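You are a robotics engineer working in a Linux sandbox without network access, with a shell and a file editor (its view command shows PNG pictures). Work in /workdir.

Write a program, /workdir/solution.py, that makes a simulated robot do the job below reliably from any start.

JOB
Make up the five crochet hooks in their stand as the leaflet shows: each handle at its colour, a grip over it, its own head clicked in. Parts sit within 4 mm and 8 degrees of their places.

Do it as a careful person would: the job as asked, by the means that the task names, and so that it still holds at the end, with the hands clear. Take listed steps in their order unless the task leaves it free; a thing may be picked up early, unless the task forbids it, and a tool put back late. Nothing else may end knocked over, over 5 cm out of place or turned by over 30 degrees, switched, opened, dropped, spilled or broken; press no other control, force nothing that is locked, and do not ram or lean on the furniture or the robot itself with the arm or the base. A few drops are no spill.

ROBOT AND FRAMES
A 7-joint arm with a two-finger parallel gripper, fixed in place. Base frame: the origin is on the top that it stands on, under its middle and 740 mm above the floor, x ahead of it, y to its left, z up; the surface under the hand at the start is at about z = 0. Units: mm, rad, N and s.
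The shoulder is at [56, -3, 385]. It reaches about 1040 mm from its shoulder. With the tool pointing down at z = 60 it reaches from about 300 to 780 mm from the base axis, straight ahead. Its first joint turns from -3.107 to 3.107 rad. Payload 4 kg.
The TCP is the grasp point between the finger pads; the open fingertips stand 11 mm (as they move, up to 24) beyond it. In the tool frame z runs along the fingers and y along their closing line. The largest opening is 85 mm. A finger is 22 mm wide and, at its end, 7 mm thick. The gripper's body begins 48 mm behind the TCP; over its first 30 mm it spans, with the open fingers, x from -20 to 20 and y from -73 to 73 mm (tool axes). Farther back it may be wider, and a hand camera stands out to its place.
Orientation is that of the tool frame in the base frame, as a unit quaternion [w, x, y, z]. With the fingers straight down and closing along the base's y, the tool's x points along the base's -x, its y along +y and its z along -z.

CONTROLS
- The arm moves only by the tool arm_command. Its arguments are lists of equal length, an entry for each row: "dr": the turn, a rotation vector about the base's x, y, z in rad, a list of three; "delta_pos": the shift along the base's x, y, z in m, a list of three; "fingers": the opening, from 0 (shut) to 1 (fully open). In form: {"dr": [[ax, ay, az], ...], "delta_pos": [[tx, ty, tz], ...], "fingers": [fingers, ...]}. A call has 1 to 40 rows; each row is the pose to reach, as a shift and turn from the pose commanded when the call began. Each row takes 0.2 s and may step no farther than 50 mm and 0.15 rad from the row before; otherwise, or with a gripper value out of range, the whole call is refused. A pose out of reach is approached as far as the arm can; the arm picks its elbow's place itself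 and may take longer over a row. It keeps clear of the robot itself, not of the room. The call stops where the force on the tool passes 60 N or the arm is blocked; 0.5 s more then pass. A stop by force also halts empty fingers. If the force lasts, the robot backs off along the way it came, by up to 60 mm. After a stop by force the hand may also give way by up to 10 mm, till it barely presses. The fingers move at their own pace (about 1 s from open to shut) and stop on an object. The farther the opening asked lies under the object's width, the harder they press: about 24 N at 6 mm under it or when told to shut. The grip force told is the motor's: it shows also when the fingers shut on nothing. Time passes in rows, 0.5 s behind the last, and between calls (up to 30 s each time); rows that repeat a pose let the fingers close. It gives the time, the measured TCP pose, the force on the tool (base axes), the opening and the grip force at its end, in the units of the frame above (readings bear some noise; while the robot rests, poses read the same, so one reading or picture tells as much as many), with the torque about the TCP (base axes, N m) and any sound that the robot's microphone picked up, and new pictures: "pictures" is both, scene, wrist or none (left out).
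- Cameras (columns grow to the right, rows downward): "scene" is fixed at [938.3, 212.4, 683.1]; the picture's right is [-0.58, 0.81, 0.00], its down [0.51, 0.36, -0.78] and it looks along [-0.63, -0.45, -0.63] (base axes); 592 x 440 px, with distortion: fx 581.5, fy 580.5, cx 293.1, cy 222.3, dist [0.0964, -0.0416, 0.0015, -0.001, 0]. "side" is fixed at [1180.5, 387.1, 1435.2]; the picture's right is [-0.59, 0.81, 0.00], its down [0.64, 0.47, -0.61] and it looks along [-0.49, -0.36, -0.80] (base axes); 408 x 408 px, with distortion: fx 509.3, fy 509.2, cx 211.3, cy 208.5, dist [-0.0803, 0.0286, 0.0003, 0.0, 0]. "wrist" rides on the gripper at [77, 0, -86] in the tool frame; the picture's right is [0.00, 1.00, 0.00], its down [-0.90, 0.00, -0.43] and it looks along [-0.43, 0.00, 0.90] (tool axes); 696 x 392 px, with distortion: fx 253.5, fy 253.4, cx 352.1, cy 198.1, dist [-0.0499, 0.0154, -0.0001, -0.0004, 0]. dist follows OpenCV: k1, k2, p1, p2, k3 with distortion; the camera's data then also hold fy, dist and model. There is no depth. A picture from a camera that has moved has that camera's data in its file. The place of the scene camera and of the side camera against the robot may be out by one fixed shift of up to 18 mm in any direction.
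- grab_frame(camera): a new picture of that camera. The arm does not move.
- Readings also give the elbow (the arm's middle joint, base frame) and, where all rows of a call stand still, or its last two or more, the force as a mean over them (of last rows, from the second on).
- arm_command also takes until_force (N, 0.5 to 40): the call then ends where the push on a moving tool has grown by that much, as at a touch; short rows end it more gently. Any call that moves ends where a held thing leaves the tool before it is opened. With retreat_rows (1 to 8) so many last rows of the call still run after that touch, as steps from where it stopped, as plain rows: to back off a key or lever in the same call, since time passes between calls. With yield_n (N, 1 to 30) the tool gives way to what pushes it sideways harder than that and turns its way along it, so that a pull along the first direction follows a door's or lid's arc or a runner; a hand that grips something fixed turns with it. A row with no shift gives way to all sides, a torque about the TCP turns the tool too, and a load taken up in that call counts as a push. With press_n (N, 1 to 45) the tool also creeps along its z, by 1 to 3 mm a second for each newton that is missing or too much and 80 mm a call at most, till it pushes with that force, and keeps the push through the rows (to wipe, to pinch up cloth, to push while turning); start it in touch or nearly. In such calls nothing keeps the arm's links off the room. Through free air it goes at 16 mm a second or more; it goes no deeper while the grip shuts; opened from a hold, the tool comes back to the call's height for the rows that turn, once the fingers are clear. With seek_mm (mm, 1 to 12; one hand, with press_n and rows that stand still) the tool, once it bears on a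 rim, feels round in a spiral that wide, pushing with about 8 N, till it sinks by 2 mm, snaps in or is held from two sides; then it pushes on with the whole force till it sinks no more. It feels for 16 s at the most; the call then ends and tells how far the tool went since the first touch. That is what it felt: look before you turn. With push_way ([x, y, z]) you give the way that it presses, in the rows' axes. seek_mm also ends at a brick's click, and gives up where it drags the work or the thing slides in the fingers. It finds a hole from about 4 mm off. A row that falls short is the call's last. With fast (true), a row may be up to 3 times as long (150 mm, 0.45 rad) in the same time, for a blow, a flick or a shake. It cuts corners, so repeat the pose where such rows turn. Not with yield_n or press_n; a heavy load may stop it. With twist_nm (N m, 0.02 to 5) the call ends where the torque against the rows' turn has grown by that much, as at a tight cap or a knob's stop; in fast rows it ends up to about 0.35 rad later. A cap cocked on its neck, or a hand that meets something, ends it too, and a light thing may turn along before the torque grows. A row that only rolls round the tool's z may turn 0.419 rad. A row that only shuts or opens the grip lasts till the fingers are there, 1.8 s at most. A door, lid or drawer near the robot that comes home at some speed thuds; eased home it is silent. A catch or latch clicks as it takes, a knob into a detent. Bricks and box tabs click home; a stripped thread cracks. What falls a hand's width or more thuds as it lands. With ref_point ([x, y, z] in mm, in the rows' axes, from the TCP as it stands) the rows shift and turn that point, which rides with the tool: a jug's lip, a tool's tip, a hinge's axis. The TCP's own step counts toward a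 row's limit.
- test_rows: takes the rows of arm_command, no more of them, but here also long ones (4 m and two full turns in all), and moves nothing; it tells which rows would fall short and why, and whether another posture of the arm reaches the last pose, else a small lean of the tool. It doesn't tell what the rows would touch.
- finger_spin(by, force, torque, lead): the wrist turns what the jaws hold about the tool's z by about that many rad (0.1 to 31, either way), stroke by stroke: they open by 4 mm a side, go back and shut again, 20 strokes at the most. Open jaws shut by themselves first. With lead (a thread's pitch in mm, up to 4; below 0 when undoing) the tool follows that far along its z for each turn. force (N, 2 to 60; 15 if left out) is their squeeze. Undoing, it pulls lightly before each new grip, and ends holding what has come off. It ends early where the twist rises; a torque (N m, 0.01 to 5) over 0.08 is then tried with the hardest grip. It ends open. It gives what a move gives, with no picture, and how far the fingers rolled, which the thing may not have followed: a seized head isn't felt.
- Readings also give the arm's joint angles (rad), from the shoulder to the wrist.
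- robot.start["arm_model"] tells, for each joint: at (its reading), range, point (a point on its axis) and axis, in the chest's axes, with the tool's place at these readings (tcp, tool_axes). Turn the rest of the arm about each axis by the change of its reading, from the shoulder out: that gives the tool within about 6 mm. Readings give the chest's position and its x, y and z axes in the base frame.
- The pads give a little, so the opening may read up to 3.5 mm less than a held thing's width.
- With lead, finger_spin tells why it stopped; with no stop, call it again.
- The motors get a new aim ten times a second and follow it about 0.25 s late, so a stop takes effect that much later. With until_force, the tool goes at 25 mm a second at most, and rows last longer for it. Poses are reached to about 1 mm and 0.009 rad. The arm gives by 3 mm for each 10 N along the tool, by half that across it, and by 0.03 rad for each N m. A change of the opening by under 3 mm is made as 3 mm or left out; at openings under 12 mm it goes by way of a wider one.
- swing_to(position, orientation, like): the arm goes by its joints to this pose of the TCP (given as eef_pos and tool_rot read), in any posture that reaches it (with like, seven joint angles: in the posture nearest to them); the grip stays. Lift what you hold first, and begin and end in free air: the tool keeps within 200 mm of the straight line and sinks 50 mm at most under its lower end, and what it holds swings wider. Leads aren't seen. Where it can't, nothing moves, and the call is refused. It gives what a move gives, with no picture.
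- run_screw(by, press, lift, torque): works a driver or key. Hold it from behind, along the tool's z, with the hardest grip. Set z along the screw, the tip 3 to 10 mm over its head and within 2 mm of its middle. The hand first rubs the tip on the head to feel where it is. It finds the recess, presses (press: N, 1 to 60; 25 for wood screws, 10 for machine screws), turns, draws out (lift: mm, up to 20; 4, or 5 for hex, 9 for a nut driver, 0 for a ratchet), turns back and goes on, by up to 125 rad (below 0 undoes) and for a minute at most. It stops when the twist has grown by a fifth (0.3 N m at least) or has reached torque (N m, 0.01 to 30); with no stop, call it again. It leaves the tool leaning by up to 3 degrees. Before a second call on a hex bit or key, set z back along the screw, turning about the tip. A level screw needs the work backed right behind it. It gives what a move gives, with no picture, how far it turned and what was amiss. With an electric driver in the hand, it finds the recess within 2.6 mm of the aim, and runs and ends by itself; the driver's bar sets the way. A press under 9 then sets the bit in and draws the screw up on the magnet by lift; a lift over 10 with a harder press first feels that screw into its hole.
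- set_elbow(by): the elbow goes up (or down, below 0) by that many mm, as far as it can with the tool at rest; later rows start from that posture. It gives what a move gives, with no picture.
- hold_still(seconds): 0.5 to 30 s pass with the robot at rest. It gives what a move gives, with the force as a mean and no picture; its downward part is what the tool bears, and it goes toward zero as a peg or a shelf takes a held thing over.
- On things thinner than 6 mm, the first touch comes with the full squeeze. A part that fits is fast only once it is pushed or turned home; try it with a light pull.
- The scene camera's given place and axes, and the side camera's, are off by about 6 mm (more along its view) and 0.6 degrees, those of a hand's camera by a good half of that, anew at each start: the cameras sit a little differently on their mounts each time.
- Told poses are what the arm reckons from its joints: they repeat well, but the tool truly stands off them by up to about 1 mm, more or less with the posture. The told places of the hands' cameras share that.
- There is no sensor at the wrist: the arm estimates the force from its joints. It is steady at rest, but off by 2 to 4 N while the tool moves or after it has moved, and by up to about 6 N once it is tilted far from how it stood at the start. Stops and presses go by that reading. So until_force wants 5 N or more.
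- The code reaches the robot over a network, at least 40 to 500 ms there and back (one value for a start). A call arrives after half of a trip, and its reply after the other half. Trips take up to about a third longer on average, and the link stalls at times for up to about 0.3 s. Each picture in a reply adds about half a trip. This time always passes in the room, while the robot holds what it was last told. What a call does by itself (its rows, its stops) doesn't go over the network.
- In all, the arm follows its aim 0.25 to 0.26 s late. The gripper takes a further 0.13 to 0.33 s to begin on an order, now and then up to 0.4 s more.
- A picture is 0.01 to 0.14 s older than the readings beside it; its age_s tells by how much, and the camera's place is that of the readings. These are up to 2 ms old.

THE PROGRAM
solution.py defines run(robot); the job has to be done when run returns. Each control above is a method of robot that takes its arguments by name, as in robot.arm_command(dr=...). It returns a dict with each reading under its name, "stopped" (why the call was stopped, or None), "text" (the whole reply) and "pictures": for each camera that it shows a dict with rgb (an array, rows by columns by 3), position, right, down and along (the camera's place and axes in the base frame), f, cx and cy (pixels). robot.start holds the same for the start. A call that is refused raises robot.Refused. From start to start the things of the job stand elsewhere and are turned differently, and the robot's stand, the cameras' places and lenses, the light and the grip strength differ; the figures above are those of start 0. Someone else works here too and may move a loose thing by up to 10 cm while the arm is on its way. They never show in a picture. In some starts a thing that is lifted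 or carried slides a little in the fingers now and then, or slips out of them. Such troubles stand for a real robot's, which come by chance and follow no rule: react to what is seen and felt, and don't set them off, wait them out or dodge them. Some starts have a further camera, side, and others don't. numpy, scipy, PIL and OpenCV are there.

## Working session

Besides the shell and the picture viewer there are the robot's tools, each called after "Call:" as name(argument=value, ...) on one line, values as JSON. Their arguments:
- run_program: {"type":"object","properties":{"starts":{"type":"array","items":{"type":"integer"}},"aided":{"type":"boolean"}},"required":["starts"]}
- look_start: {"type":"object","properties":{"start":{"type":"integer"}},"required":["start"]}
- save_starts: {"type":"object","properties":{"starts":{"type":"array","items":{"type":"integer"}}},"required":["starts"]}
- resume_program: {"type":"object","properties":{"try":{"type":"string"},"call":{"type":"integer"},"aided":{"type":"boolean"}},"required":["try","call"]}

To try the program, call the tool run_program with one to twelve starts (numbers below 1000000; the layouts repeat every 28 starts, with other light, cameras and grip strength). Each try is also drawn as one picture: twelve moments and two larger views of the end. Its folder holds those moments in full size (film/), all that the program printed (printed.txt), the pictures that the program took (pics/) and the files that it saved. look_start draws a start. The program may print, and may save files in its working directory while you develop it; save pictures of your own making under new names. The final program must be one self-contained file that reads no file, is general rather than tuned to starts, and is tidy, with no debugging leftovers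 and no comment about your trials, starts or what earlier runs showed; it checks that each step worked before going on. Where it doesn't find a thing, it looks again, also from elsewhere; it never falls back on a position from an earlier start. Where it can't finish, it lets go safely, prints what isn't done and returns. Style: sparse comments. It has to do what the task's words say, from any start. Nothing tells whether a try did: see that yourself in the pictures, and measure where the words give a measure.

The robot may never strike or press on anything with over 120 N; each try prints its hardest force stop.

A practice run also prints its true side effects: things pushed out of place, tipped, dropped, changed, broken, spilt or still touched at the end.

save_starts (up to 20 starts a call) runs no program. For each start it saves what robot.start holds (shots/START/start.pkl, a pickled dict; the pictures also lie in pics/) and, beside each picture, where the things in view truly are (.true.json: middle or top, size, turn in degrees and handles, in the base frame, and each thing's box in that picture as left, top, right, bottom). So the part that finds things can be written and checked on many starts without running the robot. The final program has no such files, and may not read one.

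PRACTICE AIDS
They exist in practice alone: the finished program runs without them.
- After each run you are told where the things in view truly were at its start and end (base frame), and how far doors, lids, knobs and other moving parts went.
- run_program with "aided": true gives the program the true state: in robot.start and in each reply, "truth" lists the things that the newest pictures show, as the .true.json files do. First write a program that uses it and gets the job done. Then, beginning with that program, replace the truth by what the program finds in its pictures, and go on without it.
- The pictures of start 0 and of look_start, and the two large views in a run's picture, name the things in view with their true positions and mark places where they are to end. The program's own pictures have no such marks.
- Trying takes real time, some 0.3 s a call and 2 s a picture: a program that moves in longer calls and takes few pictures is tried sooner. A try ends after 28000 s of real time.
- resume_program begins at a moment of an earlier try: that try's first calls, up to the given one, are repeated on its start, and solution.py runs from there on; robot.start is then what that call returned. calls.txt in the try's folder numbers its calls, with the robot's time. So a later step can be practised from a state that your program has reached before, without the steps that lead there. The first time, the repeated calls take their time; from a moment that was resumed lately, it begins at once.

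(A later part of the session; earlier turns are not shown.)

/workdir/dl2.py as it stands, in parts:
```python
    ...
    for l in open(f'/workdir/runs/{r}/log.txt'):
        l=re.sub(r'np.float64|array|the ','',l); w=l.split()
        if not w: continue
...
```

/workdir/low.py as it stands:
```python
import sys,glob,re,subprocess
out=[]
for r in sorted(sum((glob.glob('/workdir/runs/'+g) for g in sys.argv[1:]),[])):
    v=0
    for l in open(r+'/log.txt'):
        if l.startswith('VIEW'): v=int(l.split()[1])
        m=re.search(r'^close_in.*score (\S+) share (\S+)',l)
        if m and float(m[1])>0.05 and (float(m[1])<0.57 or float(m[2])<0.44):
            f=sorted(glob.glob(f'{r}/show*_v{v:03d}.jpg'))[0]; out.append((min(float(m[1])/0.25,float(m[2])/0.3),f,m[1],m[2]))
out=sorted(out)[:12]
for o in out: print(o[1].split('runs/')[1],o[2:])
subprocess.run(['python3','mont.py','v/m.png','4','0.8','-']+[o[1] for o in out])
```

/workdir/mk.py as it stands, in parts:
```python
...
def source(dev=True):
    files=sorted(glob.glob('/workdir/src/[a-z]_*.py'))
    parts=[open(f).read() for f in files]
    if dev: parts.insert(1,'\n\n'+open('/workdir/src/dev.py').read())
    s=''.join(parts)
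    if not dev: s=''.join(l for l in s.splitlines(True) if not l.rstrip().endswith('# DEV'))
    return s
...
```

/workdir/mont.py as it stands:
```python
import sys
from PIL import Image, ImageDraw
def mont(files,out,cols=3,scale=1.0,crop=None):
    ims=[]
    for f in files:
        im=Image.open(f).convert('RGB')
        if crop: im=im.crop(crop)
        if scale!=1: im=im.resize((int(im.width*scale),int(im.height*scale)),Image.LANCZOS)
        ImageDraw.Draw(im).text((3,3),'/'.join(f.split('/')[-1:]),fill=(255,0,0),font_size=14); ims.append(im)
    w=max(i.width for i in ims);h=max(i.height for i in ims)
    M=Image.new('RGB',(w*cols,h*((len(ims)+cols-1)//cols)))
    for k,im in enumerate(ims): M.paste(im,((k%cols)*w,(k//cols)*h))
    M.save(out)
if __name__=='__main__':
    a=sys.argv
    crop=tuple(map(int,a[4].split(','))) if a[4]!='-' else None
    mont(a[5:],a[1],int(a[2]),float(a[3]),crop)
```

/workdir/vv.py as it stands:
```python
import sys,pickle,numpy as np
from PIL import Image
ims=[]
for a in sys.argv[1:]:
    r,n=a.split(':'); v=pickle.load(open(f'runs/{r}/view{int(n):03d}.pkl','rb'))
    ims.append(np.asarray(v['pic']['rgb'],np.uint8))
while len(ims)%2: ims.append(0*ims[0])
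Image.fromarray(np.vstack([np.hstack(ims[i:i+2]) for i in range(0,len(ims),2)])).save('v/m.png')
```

Call:
run_program(starts=[66,67,68,69,70,71,72,73,74,75,76,77])

```text
start 66: the program ran to its end; ended at 1134 s after 459 calls; force stops 0; side effects: none; picture: runs/028_start66/film.png
truly, at the start (base frame, mm): hook stand middle [277.0, 441.0, 17.0], turned 82.0 degrees; green hook handle middle [124.0, 594.0, 49.0], turned -93.0 degrees; rubber grip middle [148.0, 779.0, 20.0], turned 179.0 degrees; red hook handle middle [119.0, 494.0, 49.0], turned -93.0 degrees; rubber grip middle [270.0, 614.0, 20.0], turned -9.0 degrees; blue hook handle middle [128.0, 694.0, 49.0], turned -93.0 degrees; rubber grip middle [283.0, 232.0, 20.0], turned -49.0 degrees; purple hook handle middle [121.0, 544.0, 49.0], turned -93.0 degrees; rubber grip middle [369.0, 191.0, 20.0], turned -25.0 degrees; yellow hook handle middle [126.0, 644.0, 49.0], turned -93.0 degrees; rubber grip middle [233.0, 244.0, 20.0], turned -59.0 degrees; green hook head middle [136.0, 200.0, 44.0], turned -85.0 degrees; red hook head middle [122.0, 350.0, 44.0], turned -85.0 degrees; purple hook head middle [127.0, 300.0, 44.0], turned -85.0 degrees; yellow hook head middle [131.0, 250.0, 44.0], turned -85.0 degrees; hook set leaflet middle [473.0, 455.0, 133.0], turned -85.0 degrees
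truly, at the end (base frame, mm): hook stand middle [277.0, 441.0, 17.0], turned 82.0 degrees; green hook handle middle [264.0, 338.0, 55.0], turned -108.0 degrees; rubber grip middle [284.0, 491.0, 78.0], turned 46.0 degrees; red hook handle middle [270.0, 389.0, 55.0], turned -93.0 degrees; rubber grip middle [291.0, 543.0, 78.0], turned -10.0 degrees; blue hook handle middle [277.0, 440.0, 55.0], turned -92.0 degrees; rubber grip middle [264.0, 338.0, 78.0], turned -19.0 degrees; purple hook handle middle [284.0, 492.0, 55.0], turned -90.0 degrees; rubber grip middle [277.0, 441.0, 78.0], turned 3.0 degrees; yellow hook handle middle [291.0, 544.0, 55.0], turned -93.0 degrees; rubber grip middle [270.0, 389.0, 78.0], turned -22.0 degrees; green hook head middle [264.0, 338.0, 120.0], turned -107.0 degrees; red hook head middle [270.0, 389.0, 120.0], turned -93.0 degrees; blue hook head middle [277.0, 440.0, 120.0], turned -107.0 degrees; purple hook head middle [284.0, 492.0, 120.0], turned -92.0 degrees; yellow hook head middle [291.0, 544.0, 120.0], turned -73.0 degrees

start 67: the program ran to its end; ended at 679 s after 344 calls; force stops 0; side effects: none; picture: runs/028_start67/film.png
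truly, at the start (base frame, mm): hook stand middle [174.0, -568.0, 17.0], turned 120.0 degrees; green hook handle middle [388.0, -583.0, 49.0], turned 137.0 degrees; rubber grip middle [377.0, -691.0, 20.0], turned 179.0 degrees; red hook handle middle [315.0, -514.0, 49.0], turned 137.0 degrees; rubber grip middle [272.0, -710.0, 20.0], turned -74.0 degrees; blue hook handle middle [461.0, -651.0, 49.0], turned 137.0 degrees; rubber grip middle [23.0, -399.0, 20.0], turned 102.0 degrees; purple hook handle middle [352.0, -548.0, 49.0], turned 137.0 degrees; rubber grip middle [-1.0, -474.0, 20.0], turned 53.0 degrees; yellow hook handle middle [425.0, -617.0, 49.0], turned 137.0 degrees; rubber grip middle [7.0, -326.0, 20.0], turned 125.0 degrees; green hook head middle [179.0, -257.0, 44.0], turned 104.0 degrees; red hook head middle [216.0, -402.0, 44.0], turned 104.0 degrees; blue hook head middle [167.0, -208.0, 44.0], turned 104.0 degrees; purple hook head middle [204.0, -354.0, 44.0], turned 104.0 degrees; yellow hook head middle [191.0, -305.0, 44.0], turned 104.0 degrees
truly, at the end (base frame, mm): hook stand middle [174.0, -568.0, 17.0], turned 120.0 degrees; green hook handle middle [226.0, -657.0, 55.0], turned 137.0 degrees; rubber grip middle [200.0, -612.0, 78.0], turned 174.0 degrees; red hook handle middle [200.0, -612.0, 55.0], turned 137.0 degrees; rubber grip middle [225.0, -658.0, 78.0], turned -82.0 degrees; blue hook handle middle [174.0, -567.0, 55.0], turned 136.0 degrees; rubber grip middle [148.0, -522.0, 78.0], turned 116.0 degrees; purple hook handle middle [148.0, -523.0, 55.0], turned 136.0 degrees; rubber grip middle [120.0, -478.0, 78.0], turned 53.0 degrees; yellow hook handle middle [121.0, -478.0, 55.0], turned 152.0 degrees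; rubber grip middle [174.0, -567.0, 78.0], turned 155.0 degrees; green hook head middle [226.0, -657.0, 120.0], turned 179.0 degrees; red hook head middle [200.0, -612.0, 120.0], turned 104.0 degrees; blue hook head middle [174.0, -568.0, 120.0], turned 104.0 degrees; purple hook head middle [148.0, -523.0, 120.0], turned 97.0 degrees; yellow hook head middle [121.0, -478.0, 120.0], turned 111.0 degrees

start 68: the program ran to its end; ended at 678 s after 341 calls; force stops 0; side effects: none; picture: runs/028_start68/film.png
truly, at the start (base frame, mm): hook stand middle [432.0, -281.0, 17.0], turned 179.0 degrees; green hook handle middle [597.0, -173.0, 49.0], turned -176.0 degrees; rubber grip middle [634.0, -255.0, 20.0], turned 80.0 degrees; red hook handle middle [497.0, -180.0, 49.0], turned -176.0 degrees; rubber grip middle [628.0, -326.0, 20.0], turned -164.0 degrees; blue hook handle middle [697.0, -166.0, 49.0], turned -176.0 degrees; rubber grip middle [255.0, -274.0, 20.0], turned -136.0 degrees; purple hook handle middle [547.0, -177.0, 49.0], turned -176.0 degrees; rubber grip middle [313.0, -172.0, 20.0], turned 163.0 degrees; yellow hook handle middle [647.0, -170.0, 49.0], turned -176.0 degrees; rubber grip middle [196.0, -193.0, 20.0], turned 164.0 degrees; green hook head middle [313.0, -62.0, 44.0], turned 175.0 degrees; red hook head middle [462.0, -74.0, 44.0], turned 175.0 degrees; blue hook head middle [263.0, -58.0, 44.0], turned 175.0 degrees; purple hook head middle [413.0, -70.0, 44.0], turned 175.0 degrees; yellow hook head middle [363.0, -66.0, 44.0], turned 175.0 degrees
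truly, at the end (base frame, mm): hook stand middle [432.0, -281.0, 17.0], turned 179.0 degrees; green hook handle middle [536.0, -282.0, 55.0], turned -176.0 degrees; rubber grip middle [535.0, -282.0, 78.0], turned 79.0 degrees; red hook handle middle [484.0, -281.0, 55.0], turned -176.0 degrees; rubber grip middle [483.0, -281.0, 78.0], turned -164.0 degrees; blue hook handle middle [432.0, -281.0, 55.0], turned -176.0 degrees; rubber grip middle [328.0, -279.0, 78.0], turned -122.0 degrees; purple hook handle middle [380.0, -280.0, 55.0], turned 176.0 degrees; rubber grip middle [379.0, -280.0, 78.0], turned 178.0 degrees; yellow hook handle middle [328.0, -279.0, 55.0], turned -176.0 degrees; rubber grip middle [431.0, -281.0, 78.0], turned -143.0 degrees; green hook head middle [536.0, -282.0, 120.0], turned 168.0 degrees; red hook head middle [484.0, -281.0, 120.0], turned 168.0 degrees; blue hook head middle [432.0, -281.0, 120.0], turned -170.0 degrees; purple hook head middle [380.0, -280.0, 120.0], turned 168.0 degrees; yellow hook head middle [328.0, -279.0, 120.0], turned -170.0 degrees

start 69: the program ran to its end; ended at 782 s after 361 calls; force stops 0; side effects: none; picture: runs/028_start69/film.png
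truly, at the start (base frame, mm): hook stand middle [232.0, -473.0, 17.0], turned 138.0 degrees; green hook handle middle [444.0, -488.0, 49.0], turned 121.0 degrees; rubber grip middle [328.0, -742.0, 20.0], turned -90.0 degrees; red hook handle middle [392.0, -403.0, 49.0], turned 121.0 degrees; rubber grip middle [407.0, -610.0, 20.0], turned 69.0 degrees; blue hook handle middle [496.0, -574.0, 49.0], turned 121.0 degrees; rubber grip middle [98.0, -339.0, 20.0], turned -173.0 degrees; purple hook handle middle [418.0, -446.0, 49.0], turned 121.0 degrees; rubber grip middle [-23.0, -403.0, 20.0], turned -44.0 degrees; yellow hook handle middle [470.0, -531.0, 49.0], turned 121.0 degrees; rubber grip middle [-86.0, -442.0, 20.0], turned -79.0 degrees; green hook head middle [202.0, -238.0, 44.0], turned 142.0 degrees; red hook head middle [321.0, -330.0, 44.0], turned 142.0 degrees; blue hook head middle [162.0, -208.0, 44.0], turned 142.0 degrees; purple hook head middle [281.0, -299.0, 44.0], turned 142.0 degrees; yellow hook head middle [242.0, -269.0, 44.0], turned 142.0 degrees
truly, at the end (base frame, mm): hook stand middle [232.0, -473.0, 17.0], turned 138.0 degrees; green hook handle middle [309.0, -543.0, 55.0], turned 121.0 degrees; rubber grip middle [272.0, -508.0, 78.0], turned 150.0 degrees; red hook handle middle [271.0, -508.0, 55.0], turned 122.0 degrees; rubber grip middle [308.0, -543.0, 78.0], turned 69.0 degrees; blue hook handle middle [232.0, -473.0, 55.0], turned 137.0 degrees; rubber grip middle [232.0, -472.0, 78.0], turned -149.0 degrees; purple hook handle middle [194.0, -438.0, 55.0], turned 122.0 degrees; rubber grip middle [194.0, -438.0, 78.0], turned -22.0 degrees; yellow hook handle middle [155.0, -403.0, 55.0], turned 122.0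 degrees; rubber grip middle [155.0, -402.0, 78.0], turned -77.0 degrees; green hook head middle [309.0, -543.0, 120.0], turned 157.0 degrees; red hook head middle [271.0, -508.0, 120.0], turned 135.0 degrees; blue hook head middle [233.0, -473.0, 120.0], turned 165.0 degrees; purple hook head middle [194.0, -438.0, 120.0], turned 134.0 degrees; yellow hook head middle [155.0, -403.0, 120.0], turned 150.0 degrees

start 70: the program ran to its end; ended at 778 s after 374 calls; force stops 0; side effects: none; picture: runs/028_start70/film.png
truly, at the start (base frame, mm): hook stand middle [375.0, -360.0, 17.0], turned -170.0 degrees; green hook handle middle [430.0, -125.0, 49.0], turned -171.0 degrees; rubber grip middle [620.0, -254.0, 20.0], turned 102.0 degrees; red hook handle middle [331.0, -140.0, 49.0], turned -171.0 degrees; rubber grip middle [496.0, -464.0, 20.0], turned -106.0 degrees; blue hook handle middle [529.0, -110.0, 49.0], turned -171.0 degrees; rubber grip middle [237.0, -468.0, 20.0], turned -143.0 degrees; purple hook handle middle [380.0, -132.0, 49.0], turned -171.0 degrees; rubber grip middle [116.0, -446.0, 20.0], turned 163.0 degrees; yellow hook handle middle [479.0, -118.0, 49.0], turned -171.0 degrees; rubber grip middle [13.0, -337.0, 20.0], turned -177.0 degrees; green hook head middle [185.0, -239.0, 44.0], turned -174.0 degrees; red hook head middle [334.0, -223.0, 44.0], turned -174.0 degrees; blue hook head middle [135.0, -244.0, 44.0], turned -174.0 degrees; purple hook head middle [285.0, -228.0, 44.0], turned -174.0 degrees; yellow hook head middle [235.0, -234.0, 44.0], turned -174.0 degrees
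truly, at the end (base frame, mm): hook stand middle [375.0, -360.0, 17.0], turned -170.0 degrees; green hook handle middle [477.0, -342.0, 55.0], turned -179.0 degrees; rubber grip middle [477.0, -343.0, 78.0], turned 103.0 degrees; red hook handle middle [426.0, -351.0, 55.0], turned -141.0 degrees; rubber grip middle [426.0, -350.0, 78.0], turned 154.0 degrees; blue hook handle middle [374.0, -360.0, 55.0], turned -172.0 degrees; rubber grip middle [273.0, -378.0, 78.0], turned -136.0 degrees; purple hook handle middle [323.0, -369.0, 55.0], turned -164.0 degrees; rubber grip middle [323.0, -369.0, 78.0], turned 132.0 degrees; yellow hook handle middle [273.0, -378.0, 55.0], turned -179.0 degrees; rubber grip middle [374.0, -360.0, 78.0], turned -126.0 degrees; green hook head middle [477.0, -342.0, 120.0], turned -159.0 degrees; red hook head middle [426.0, -351.0, 120.0], turned -174.0 degrees; blue hook head middle [375.0, -360.0, 120.0], turned -92.0 degrees; purple hook head middle [323.0, -369.0, 120.0], turned -174.0 degrees; yellow hook head middle [273.0, -378.0, 120.0], turned 134.0 degrees

start 71: the program ran to its end; ended at 720 s after 340 calls; force stops 0; side effects: none; picture: runs/028_start71/film.png
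truly, at the start (base frame, mm): hook stand middle [172.0, -457.0, 17.0], turned -30.0 degrees; green hook handle middle [374.0, -444.0, 49.0], turned 129.0 degrees; rubber grip middle [304.0, -653.0, 20.0], turned -60.0 degrees; red hook handle middle [310.0, -367.0, 49.0], turned 129.0 degrees; rubber grip middle [348.0, -601.0, 20.0], turned 29.0 degrees; blue hook handle middle [437.0, -521.0, 49.0], turned 129.0 degrees; rubber grip middle [99.0, -267.0, 20.0], turned -135.0 degrees; purple hook handle middle [342.0, -405.0, 49.0], turned 129.0 degrees; rubber grip middle [-47.0, -332.0, 20.0], turned 171.0 degrees; yellow hook handle middle [406.0, -483.0, 49.0], turned 129.0 degrees; rubber grip middle [53.0, -248.0, 20.0], turned 116.0 degrees; green hook head middle [139.0, -202.0, 44.0], turned 147.0 degrees; red hook head middle [265.0, -284.0, 44.0], turned 147.0 degrees; blue hook head middle [97.0, -175.0, 44.0], turned 147.0 degrees; purple hook head middle [223.0, -257.0, 44.0], turned 147.0 degrees; yellow hook head middle [181.0, -230.0, 44.0], turned 147.0 degrees
truly, at the end (base frame, mm): hook stand middle [172.0, -457.0, 17.0], turned -30.0 degrees; green hook handle middle [82.0, -406.0, 55.0], turned 130.0 degrees; rubber grip middle [217.0, -483.0, 78.0], turned -60.0 degrees; red hook handle middle [127.0, -431.0, 55.0], turned 129.0 degrees; rubber grip middle [262.0, -509.0, 78.0], turned 28.0 degrees; blue hook handle middle [172.0, -457.0, 55.0], turned 130.0 degrees; rubber grip middle [127.0, -432.0, 78.0], turned -105.0 degrees; purple hook handle middle [217.0, -483.0, 55.0], turned 129.0 degrees; rubber grip middle [82.0, -406.0, 78.0], turned 135.0 degrees; yellow hook handle middle [262.0, -509.0, 55.0], turned 129.0 degrees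; rubber grip middle [172.0, -457.0, 78.0], turned -177.0 degrees; green hook head middle [82.0, -406.0, 120.0], turned 80.0 degrees; red hook head middle [127.0, -431.0, 120.0], turned 140.0 degrees; blue hook head middle [172.0, -457.0, 120.0], turned 102.0 degrees; purple hook head middle [217.0, -483.0, 120.0], turned 139.0 degrees; yellow hook head middle [262.0, -509.0, 120.0], turned 139.0 degrees

start 72: the program ran to its end; ended at 690 s after 345 calls; force stops 0; side effects: none; picture: runs/028_start72/film.png
truly, at the start (base frame, mm): hook stand middle [465.0, -291.0, 17.0], turned 173.0 degrees; green hook handle middle [547.0, -97.0, 49.0], turned 178.0 degrees; rubber grip middle [726.0, -314.0, 20.0], turned -174.0 degrees; red hook handle middle [447.0, -93.0, 49.0], turned 178.0 degrees; rubber grip middle [688.0, -217.0, 20.0], turned 171.0 degrees; blue hook handle middle [647.0, -102.0, 49.0], turned 178.0 degrees; rubber grip middle [248.0, -280.0, 20.0], turned 176.0 degrees; purple hook handle middle [497.0, -95.0, 49.0], turned 178.0 degrees; rubber grip middle [161.0, -383.0, 20.0], turned -103.0 degrees; yellow hook handle middle [597.0, -100.0, 49.0], turned 178.0 degrees; rubber grip middle [137.0, -260.0, 20.0], turned -170.0 degrees; green hook head middle [197.0, -180.0, 44.0], turned 174.0 degrees; red hook head middle [346.0, -195.0, 44.0], turned 174.0 degrees; blue hook head middle [147.0, -175.0, 44.0], turned 174.0 degrees; purple hook head middle [297.0, -190.0, 44.0], turned 174.0 degrees; yellow hook head middle [247.0, -185.0, 44.0], turned 174.0 degrees
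truly, at the end (base frame, mm): hook stand middle [465.0, -291.0, 17.0], turned 173.0 degrees; green hook handle middle [568.0, -303.0, 55.0], turned 179.0 degrees; rubber grip middle [516.0, -297.0, 78.0], turned 178.0 degrees; red hook handle middle [516.0, -297.0, 55.0], turned 170.0 degrees; rubber grip middle [567.0, -303.0, 78.0], turned 171.0 degrees; blue hook handle middle [464.0, -291.0, 55.0], turned 180.0 degrees; rubber grip middle [413.0, -285.0, 78.0], turned -155.0 degrees; purple hook handle middle [412.0, -285.0, 55.0], turned 177.0 degrees; rubber grip middle [361.0, -279.0, 78.0], turned -95.0 degrees; yellow hook handle middle [361.0, -279.0, 55.0], turned 170.0 degrees; rubber grip middle [465.0, -291.0, 78.0], turned -102.0 degrees; green hook head middle [568.0, -303.0, 120.0], turned 152.0 degrees; red hook head middle [516.0, -297.0, 120.0], turned 174.0 degrees; blue hook head middle [464.0, -291.0, 120.0], turned -133.0 degrees; purple hook head middle [412.0, -285.0, 120.0], turned 174.0 degrees; yellow hook head middle [361.0, -279.0, 120.0], turned -141.0 degrees

start 73: the program ran to its end; ended at 703 s after 347 calls; force stops 0; side effects: none; picture: runs/028_start73/film.png
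truly, at the start (base frame, mm): hook stand middle [92.0, -533.0, 17.0], turned 117.0 degrees; green hook handle middle [306.0, -492.0, 49.0], turned 123.0 degrees; rubber grip middle [375.0, -741.0, 20.0], turned 103.0 degrees; red hook handle middle [252.0, -407.0, 49.0], turned 123.0 degrees; rubber grip middle [187.0, -695.0, 20.0], turned 145.0 degrees; blue hook handle middle [360.0, -576.0, 49.0], turned 123.0 degrees; rubber grip middle [-1.0, -295.0, 20.0], turned 0.0 degrees; purple hook handle middle [279.0, -449.0, 49.0], turned 123.0 degrees; rubber grip middle [19.0, -358.0, 20.0], turned 42.0 degrees; yellow hook handle middle [333.0, -534.0, 49.0], turned 123.0 degrees; rubber grip middle [-79.0, -227.0, 20.0], turned 118.0 degrees; green hook head middle [65.0, -243.0, 44.0], turned 127.0 degrees; red hook head middle [154.0, -364.0, 44.0], turned 127.0 degrees; blue hook head middle [35.0, -203.0, 44.0], turned 127.0 degrees; purple hook head middle [124.0, -323.0, 44.0], turned 127.0 degrees; yellow hook head middle [94.0, -283.0, 44.0], turned 127.0 degrees
truly, at the end (base frame, mm): hook stand middle [92.0, -533.0, 17.0], turned 117.0 degrees; green hook handle middle [138.0, -626.0, 55.0], turned 99.0 degrees; rubber grip middle [115.0, -580.0, 78.0], turned 126.0 degrees; red hook handle middle [115.0, -579.0, 55.0], turned 116.0 degrees; rubber grip middle [138.0, -626.0, 78.0], turned 137.0 degrees; blue hook handle middle [92.0, -533.0, 55.0], turned 123.0 degrees; rubber grip middle [68.0, -487.0, 78.0], turned 38.0 degrees; purple hook handle middle [68.0, -487.0, 55.0], turned 123.0 degrees; rubber grip middle [44.0, -440.0, 78.0], turned 60.0 degrees; yellow hook handle middle [44.0, -440.0, 55.0], turned 123.0 degrees; rubber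 grip middle [92.0, -533.0, 78.0], turned 171.0 degrees; green hook head middle [138.0, -626.0, 120.0], turned -174.0 degrees; red hook head middle [115.0, -579.0, 120.0], turned 119.0 degrees; blue hook head middle [92.0, -533.0, 120.0], turned 157.0 degrees; purple hook head middle [68.0, -486.0, 120.0], turned 119.0 degrees; yellow hook head middle [44.0, -440.0, 120.0], turned 142.0 degrees

start 74: the program ran to its end; ended at 845 s after 340 calls; force stops 0; side effects: none; picture: runs/028_start74/film.png
truly, at the start (base frame, mm): hook stand middle [540.0, 125.0, 17.0], turned 180.0 degrees; green hook handle middle [697.0, 213.0, 49.0], turned 180.0 degrees; rubber grip middle [820.0, 43.0, 20.0], turned -109.0 degrees; red hook handle middle [597.0, 214.0, 49.0], turned 180.0 degrees; rubber grip middle [719.0, 90.0, 20.0], turned -92.0 degrees; blue hook handle middle [797.0, 213.0, 49.0], turned 180.0 degrees; rubber grip middle [472.0, 210.0, 20.0], turned -100.0 degrees; purple hook handle middle [647.0, 214.0, 49.0], turned 180.0 degrees; rubber grip middle [348.0, 77.0, 20.0], turned 136.0 degrees; yellow hook handle middle [747.0, 213.0, 49.0], turned 180.0 degrees; rubber grip middle [306.0, 82.0, 20.0], turned -166.0 degrees; green hook head middle [350.0, 268.0, 44.0], turned -180.0 degrees; red hook head middle [500.0, 269.0, 44.0], turned -180.0 degrees; blue hook head middle [300.0, 268.0, 44.0], turned -180.0 degrees; purple hook head middle [450.0, 269.0, 44.0], turned -180.0 degrees; yellow hook head middle [400.0, 268.0, 44.0], turned -180.0 degrees
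truly, at the end (base frame, mm): hook stand middle [540.0, 125.0, 17.0], turned 180.0 degrees; green hook handle middle [644.0, 125.0, 55.0], turned 180.0 degrees; rubber grip middle [592.0, 125.0, 78.0], turned -110.0 degrees; red hook handle middle [592.0, 124.0, 55.0], turned 179.0 degrees; rubber grip middle [644.0, 124.0, 78.0], turned -92.0 degrees; blue hook handle middle [540.0, 124.0, 55.0], turned -106.0 degrees; rubber grip middle [488.0, 125.0, 78.0], turned -136.0 degrees; purple hook handle middle [488.0, 125.0, 55.0], turned -179.0 degrees; rubber grip middle [436.0, 125.0, 78.0], turned 144.0 degrees; yellow hook handle middle [436.0, 125.0, 55.0], turned -98.0 degrees; rubber grip middle [540.0, 124.0, 78.0], turned -158.0 degrees; green hook head middle [644.0, 125.0, 120.0], turned 172.0 degrees; red hook head middle [592.0, 124.0, 120.0], turned -180.0 degrees; blue hook head middle [540.0, 125.0, 120.0], turned 135.0 degrees; purple hook head middle [488.0, 125.0, 120.0], turned -180.0 degrees; yellow hook head middle [436.0, 125.0, 120.0], turned 157.0 degrees

start 75: the program ran to its end; ended at 689 s after 337 calls; force stops 0; side effects: none; picture: runs/028_start75/film.png
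truly, at the start (base frame, mm): hook stand middle [176.0, -477.0, 17.0], turned 156.0 degrees; green hook handle middle [381.0, -490.0, 49.0], turned 135.0 degrees; rubber grip middle [327.0, -685.0, 20.0], turned 5.0 degrees; red hook handle middle [311.0, -419.0, 49.0], turned 135.0 degrees; rubber grip middle [330.0, -584.0, 20.0], turned -148.0 degrees; blue hook handle middle [451.0, -562.0, 49.0], turned 135.0 degrees; rubber grip middle [2.0, -359.0, 20.0], turned -130.0 degrees; purple hook handle middle [346.0, -455.0, 49.0], turned 135.0 degrees; rubber grip middle [25.0, -316.0, 20.0], turned -75.0 degrees; yellow hook handle middle [416.0, -526.0, 49.0], turned 135.0 degrees; rubber grip middle [-69.0, -352.0, 20.0], turned 101.0 degrees; green hook head middle [190.0, -216.0, 44.0], turned 122.0 degrees; red hook head middle [270.0, -343.0, 44.0], turned 122.0 degrees; blue hook head middle [164.0, -174.0, 44.0], turned 122.0 degrees; purple hook head middle [244.0, -301.0, 44.0], turned 122.0 degrees; yellow hook head middle [217.0, -259.0, 44.0], turned 122.0 degrees
truly, at the end (base frame, mm): hook stand middle [176.0, -477.0, 17.0], turned 156.0 degrees; green hook handle middle [271.0, -519.0, 55.0], turned 134.0 degrees; rubber grip middle [224.0, -499.0, 78.0], turned 5.0 degrees; red hook handle middle [224.0, -498.0, 55.0], turned 134.0 degrees; rubber grip middle [270.0, -519.0, 78.0], turned -148.0 degrees; blue hook handle middle [176.0, -477.0, 55.0], turned 135.0 degrees; rubber grip middle [81.0, -434.0, 78.0], turned -116.0 degrees; purple hook handle middle [129.0, -455.0, 55.0], turned 134.0 degrees; rubber grip middle [176.0, -477.0, 78.0], turned -15.0 degrees; yellow hook handle middle [81.0, -434.0, 55.0], turned 127.0 degrees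; rubber grip middle [128.0, -455.0, 78.0], turned 123.0 degrees; green hook head middle [271.0, -519.0, 120.0], turned 115.0 degrees; red hook head middle [224.0, -498.0, 120.0], turned 122.0 degrees; blue hook head middle [176.0, -476.0, 120.0], turned 160.0 degrees; purple hook head middle [129.0, -455.0, 120.0], turned 115.0 degrees; yellow hook head middle [81.0, -434.0, 120.0], turned 152.0 degrees

start 76: the program ran to its end; ended at 685 s after 341 calls; force stops 0; side effects: none; picture: runs/028_start76/film.png
truly, at the start (base frame, mm): hook stand middle [192.0, -485.0, 17.0], turned 157.0 degrees; green hook handle middle [386.0, -485.0, 49.0], turned 137.0 degrees; rubber grip middle [423.0, -663.0, 20.0], turned 27.0 degrees; red hook handle middle [313.0, -416.0, 49.0], turned 137.0 degrees; rubber grip middle [362.0, -583.0, 20.0], turned -135.0 degrees; blue hook handle middle [459.0, -553.0, 49.0], turned 137.0 degrees; rubber grip middle [66.0, -308.0, 20.0], turned 81.0 degrees; purple hook handle middle [349.0, -451.0, 49.0], turned 137.0 degrees; rubber grip middle [15.0, -288.0, 20.0], turned 114.0 degrees; yellow hook handle middle [422.0, -519.0, 49.0], turned 137.0 degrees; rubber grip middle [-22.0, -361.0, 20.0], turned 96.0 degrees; green hook head middle [167.0, -229.0, 44.0], turned 131.0 degrees; red hook head middle [265.0, -343.0, 44.0], turned 131.0 degrees; blue hook head middle [135.0, -191.0, 44.0], turned 131.0 degrees; purple hook head middle [232.0, -305.0, 44.0], turned 131.0 degrees; yellow hook head middle [200.0, -267.0, 44.0], turned 131.0 degrees
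truly, at the end (base frame, mm): hook stand middle [192.0, -485.0, 17.0], turned 157.0 degrees; green hook handle middle [288.0, -525.0, 55.0], turned 137.0 degrees; rubber grip middle [240.0, -504.0, 78.0], turned 64.0 degrees; red hook handle middle [240.0, -505.0, 55.0], turned 137.0 degrees; rubber grip middle [288.0, -525.0, 78.0], turned -134.0 degrees; blue hook handle middle [192.0, -484.0, 55.0], turned 137.0 degrees; rubber grip middle [143.0, -464.0, 78.0], turned 105.0 degrees; purple hook handle middle [144.0, -464.0, 55.0], turned 137.0 degrees; rubber grip middle [193.0, -484.0, 78.0], turned -170.0 degrees; yellow hook handle middle [96.0, -444.0, 55.0], turned 136.0 degrees; rubber grip middle [96.0, -444.0, 78.0], turned 58.0 degrees; green hook head middle [288.0, -525.0, 120.0], turned 131.0 degrees; red hook head middle [240.0, -505.0, 120.0], turned 130.0 degrees; blue hook head middle [192.0, -484.0, 120.0], turned 175.0 degrees; purple hook head middle [144.0, -464.0, 120.0], turned 131.0 degrees; yellow hook head middle [96.0, -444.0, 120.0], turned 159.0 degrees

start 77: the program ran to its end; ended at 668 s after 344 calls; force stops 0; side effects: none; picture: runs/028_start77/film.png
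truly, at the start (base frame, mm): hook stand middle [133.0, -557.0, 17.0], turned -57.0 degrees; green hook handle middle [341.0, -536.0, 49.0], turned 117.0 degrees; rubber grip middle [168.0, -763.0, 20.0], turned 74.0 degrees; red hook handle middle [296.0, -447.0, 49.0], turned 117.0 degrees; rubber grip middle [234.0, -696.0, 20.0], turned -42.0 degrees; blue hook handle middle [386.0, -625.0, 49.0], turned 117.0 degrees; rubber grip middle [-8.0, -454.0, 20.0], turned -178.0 degrees; purple hook handle middle [318.0, -492.0, 49.0], turned 117.0 degrees; rubber grip middle [-36.0, -484.0, 20.0], turned -139.0 degrees; yellow hook handle middle [364.0, -581.0, 49.0], turned 117.0 degrees; rubber grip middle [16.0, -397.0, 20.0], turned -161.0 degrees; green hook head middle [126.0, -290.0, 44.0], turned 153.0 degrees; red hook head middle [260.0, -358.0, 44.0], turned 153.0 degrees; blue hook head middle [81.0, -268.0, 44.0], turned 153.0 degrees; purple hook head middle [215.0, -335.0, 44.0], turned 153.0 degrees; yellow hook head middle [171.0, -313.0, 44.0], turned 153.0 degrees
truly, at the end (base frame, mm): hook stand middle [133.0, -557.0, 17.0], turned -57.0 degrees; green hook handle middle [77.0, -469.0, 55.0], turned 117.0 degrees; rubber grip middle [161.0, -601.0, 78.0], turned 67.0 degrees; red hook handle middle [105.0, -513.0, 55.0], turned 117.0 degrees; rubber grip middle [189.0, -644.0, 78.0], turned -51.0 degrees; blue hook handle middle [133.0, -557.0, 55.0], turned 110.0 degrees; rubber grip middle [105.0, -513.0, 78.0], turned 145.0 degrees; purple hook handle middle [161.0, -600.0, 55.0], turned 117.0 degrees; rubber grip middle [77.0, -470.0, 78.0], turned -124.0 degrees; yellow hook handle middle [189.0, -644.0, 55.0], turned 116.0 degrees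; rubber grip middle [132.0, -556.0, 78.0], turned -147.0 degrees; green hook head middle [77.0, -469.0, 120.0], turned 168.0 degrees; red hook head middle [105.0, -513.0, 120.0], turned 146.0 degrees; blue hook head middle [133.0, -557.0, 120.0], turned 176.0 degrees; purple hook head middle [161.0, -600.0, 120.0], turned 153.0 degrees; yellow hook head middle [190.0, -644.0, 120.0], turned -155.0 degrees
```

```bash
cd /workdir && python3 st.py '028_*'; cat runs/028_*/printed.txt | head
```

```text
028_start66 TROUBLE a grip is no longer where it was
028_start66 examine a grip share 0.79 score 0.79 [443.21 196.92  10.69] [ 1.    0.04 -0.  ]
028_start66 TROUBLE a grip is not in the hand
028_start66 examine a grip share 0.77 score 0.77 [443.24 196.75  10.69] [ 1.    0.04 -0.  ]
028_start66 examine a grip share 0.49 score 0.49 [262.19 600.68  10.7 ] [ 0.01  1.   -0.  ]
028_start66 examine a grip share 0.84 score 0.84 [224.7  649.05  10.69] [1.   0.04 0.  ]
028_start69 MISS handle 0
028_start69 MISS handle 0
028_start70 TROUBLE a grip is no longer where it was
028_start70 examine a grip share 0.78 score 0.78 [ 550.66 -519.61   10.68] [ 0.64 -0.77  0.  ]
check grip    n= 16 [-0.02 -0.01  0.02  0.79  0.83]
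check handle  n=  9 [0.75 0.75 0.8  0.93 0.93]
check head    n= 60 [0.85 0.89 0.93 0.96 0.96]
cost          n=184 [0.02 0.04 0.71 2.6  7.82]
enter grip    n= 60 [-0.8 -0.5 -0.1  0.3  0.4]
enter handle  n= 62 [-0.6 -0.4  0.   0.5  3.1]
enter head    n= 60 [0.4 0.4 0.9 1.3 1.3]
fitted grip   n= 60 [0.13 0.27 0.76 1.35 1.99]
fitted handle n= 60 [0.08 0.23 0.59 1.07 1.28]
fitted head   n= 60 [0.08 0.21 0.57 0.97 1.5 ]
grip force    n= 62 [3.3  3.5  4.65 6.39 7.1 ]
grip gap      n= 62 [19.  19.1 19.7 20.1 20.1]
home grip     n= 60 [-1.   -0.81 -0.45  0.01  1.4 ]
home handle   n= 60 [-2.4 -0.6 -0.1  0.5  2. ]
labels        n=364 [0.83 0.91 0.96 0.98 0.98]
score grip    n=248 [-0.01  0.71  0.93  0.96  0.96]
score handle  n=240 [0.76 0.86 0.96 0.97 0.97]
score head    n=180 [0.89 0.96 0.97 0.97 0.97]
share grip    n=248 [0.   0.59 0.82 1.   1.  ]
share handle  n=240 [0.46 0.62 0.82 0.94 0.99]
share head    n=180 [0.52 0.64 0.86 0.97 1.  ]
slides        n=  6 [-2.25 -2.12  1.5   2.88  3.  ]
stand share   n=364 [0.51 0.82 0.95 1.   1.  ]
```

View /workdir/runs/028_start66/film.png

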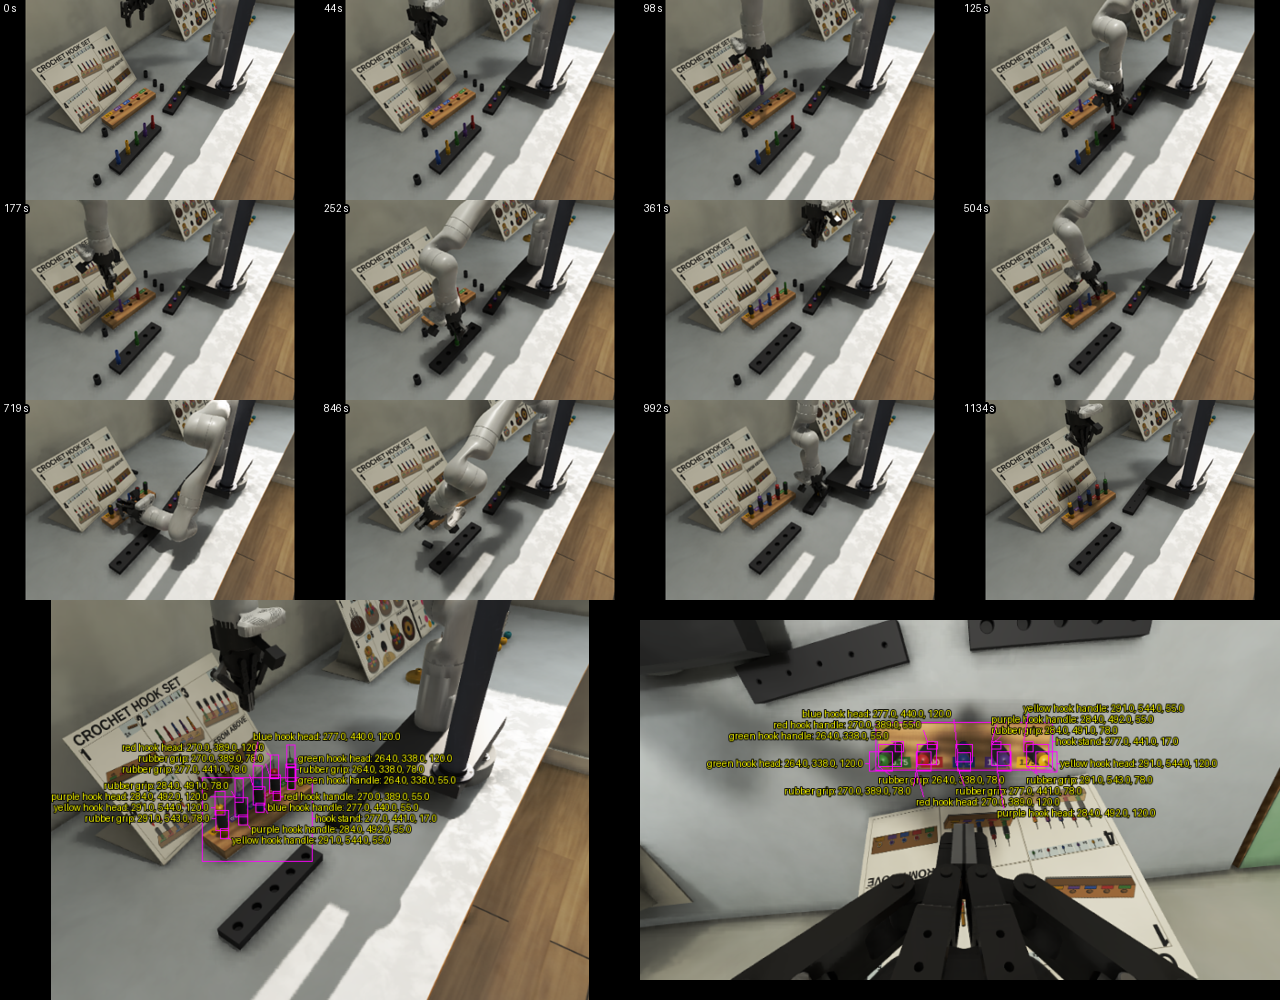

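```bash
cd /workdir && for r in 028_start66 028_start70; do n=$(grep -n "TROUBLE a grip is no longer" runs/$r/log.txt | head -1 | cut -d: -f1); sed -n "$((n-14)),${n}p" runs/$r/log.txt | sed -e 's/np.float64//g' -e 's/ q \[.*//' | cut -c1-150; done; python3 low.py '028_*'
```

```text
   . 323.9 move [291.  543.7 168.4]  -> [291.5, 543.7, 168.3]  F [-0.8, 1.5, 1.9] gap 32.3 
VIEW 40
close_in a grip score 0.86 share 0.67 [-0.07 -0.37  0.01] [0.   0.02]
FITTED grip 4 [-0.07 -0.37  0.01]
   . 327.2 move [291.  543.7 204.9]  -> [290.5, 543.2, 204.7]  F [-1.5, -0.9, 1.3] gap 32.3 
   . 330.6 swing [373.  190.8 204.9] [ 0.45  0.53  0.    1.9  -0.15  0.89 -0.48] -> [372.7, 190.7, 204.7]  F [-0.2, 0.9, 1.2] gap 32.3 
   . 331.7 move [373.  190.8 159.9]  -> [372.8, 190.4, 159.6]  F [-0.2, -1.0, 0.5] gap 32.3 
GRASP a grip  [369.28 191.33  19.5 ] cost 0.77 tilt -12 opening 38
   . 333.6 move [373.  190.8 159.9]  -> [372.8, 190.4, 159.9]  F [-0.3, -1.2, 0.3] gap 37.6 
VIEW 41
close_in a grip score 0.88 share 0.95 [-0.06 -0.02  0.02] [-0.1  -0.05]
   . 338.3 move [373.  190.8  79.9] {'until_force': 12} -> [372.8, 191.0, 79.9]  F [-1.3, -0.1, 1.3] gap 37.1 
VIEW 42
close_in a grip score 0.00 share 0.00 [0. 0. 0.] [-0.1  -0.05]
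TROUBLE a grip is no longer where it was
   . 329.4 move [ 272.9 -379.1   98.7]  -> [273.2, -379.0, 98.9]  F [1.4, 0.0, 2.6] gap 32.5 
   . 330.5 move [ 272.9 -379.1  118.7]  -> [272.6, -378.7, 118.8]  F [0.3, 1.5, 0.6] gap 32.5 
   . 331.9 move [ 272.9 -379.1  168.7]  -> [273.0, -379.1, 168.9]  F [1.4, -1.9, -0.1] gap 32.5 
VIEW 46
close_in a grip score 0.95 share 0.61 [ 0.4  -0.88 -0.03] [ 0.03 -0.02]
FITTED grip 4 [ 0.4  -0.88 -0.03]
   . 338.3 swing [ 496.  -464.6  160.3] [-0.82  1.01 -0.    1.03  0.    1.11  1.86] -> [496.7, -464.4, 160.2]  F [0.5, 0.7, 1.0] gap 32.5 
GRASP a grip  [ 495.98 -464.65   19.5 ] cost 0.13 tilt -0 opening 38
   . 339.9 move [ 496.  -464.6  160.3]  -> [495.8, -464.8, 160.3]  F [0.6, 0.7, 1.3] gap 37.7 
VIEW 47
close_in a grip score 0.90 share 1.00 [0.35 0.06 0.01] [-0.18  0.31]
   . 344.3 move [ 496.3 -464.6   80.3] {'until_force': 12} -> [496.4, -463.9, 80.0]  F [1.6, -0.7, 1.4] gap 37.7 
VIEW 48
close_in a grip score -0.01 share 0.05 [-0.74 -5.83  0.01] [-0.18  0.31]
TROUBLE a grip is no longer where it was
028_start75/show058_v088.jpg ('0.91', '0.38')
028_start66/show039_v076.jpg ('0.54', '0.42')
```

```bash
cd /workdir && python3 vv.py 028_start66:41 028_start66:42 028_start70:47 028_start70:48
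```

```text
(no output)
```

View /workdir/v/m.png

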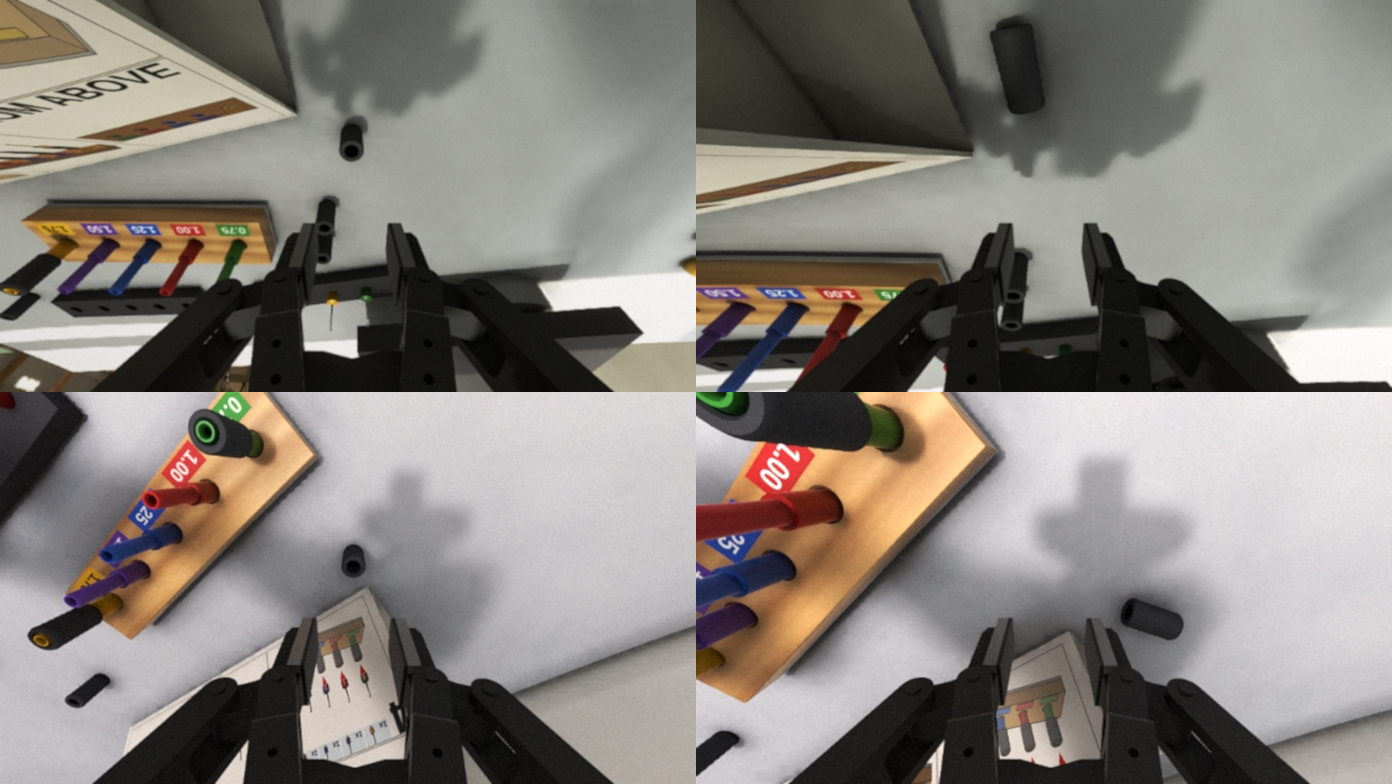

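```bash
cd /workdir && cat > lint.py <<'EOF'
"""unused names in the final build"""
import ast,mk,re,collections
s=mk.source(dev=False); t=ast.parse(s)
for i,l in enumerate(s.split('\n'),1):
    if len(l)>120: print('long',i,len(l),l.strip()[:70])
loads=collections.Counter(n.id for n in ast.walk(t) if isinstance(n,ast.Name) and isinstance(n.ctx,ast.Load))
attrs=collections.Counter(n.attr for n in ast.walk(t) if isinstance(n,ast.Attribute) and isinstance(n.ctx,ast.Load))
for n in ast.walk(t):
    if isinstance(n,(ast.FunctionDef,ast.ClassDef)) and not loads[n.name]+attrs[n.name] and not n.name.startswith('__'): print('unused def',n.name)
    if isinstance(n,ast.Attribute) and isinstance(n.ctx,ast.Store) and not attrs[n.attr]: print('unused attr',n.attr)
    if isinstance(n,ast.FunctionDef):
        used={m.id for m in ast.walk(n) if isinstance(m,ast.Name) and isinstance(m.ctx,ast.Load)}
        st={m.id for m in ast.walk(n) if isinstance(m,ast.Name) and isinstance(m.ctx,ast.Store)}|{a.arg for a in n.args.args}|{m.name for m in ast.walk(n) if isinstance(m,ast.ExceptHandler) and m.name}
        for v in st-used-{'_','self'}: print('unused local',n.name,v)
for n in t.body:
    if isinstance(n,ast.Assign):
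        for m in ast.walk(n):
            if isinstance(m,ast.Name) and isinstance(m.ctx,ast.Store) and not loads[m.id]: print('unused const',m.id)
    if isinstance(n,(ast.Import,ast.ImportFrom)):
        for a in n.names:
            if not loads[a.asname or a.name]: print('unused import',a.name)
import builtins
defined={n.id for n in ast.walk(t) if isinstance(n,ast.Name) and isinstance(n.ctx,ast.Store)}|{n.name for n in ast.walk(t) if isinstance(n,(ast.FunctionDef,ast.ClassDef,ast.ExceptHandler))}|{a.arg for a in ast.walk(t) if isinstance(a,ast.arg)}|{a.asname or a.name for a in ast.walk(t) if isinstance(a,ast.alias)}|set(dir(builtins))
print('undefined',set(loads)-defined, len(s.split('\n')),'lines')
EOF
python3 lint.py
```

```text
Traceback (most recent call last):
  File "/workdir/lint.py", line 3, in <module>
    s=mk.source(dev=False); t=ast.parse(s)
                              ~~~~~~~~~^^^
IndentationError: expected an indented block after 'except' statement on line 1044
```

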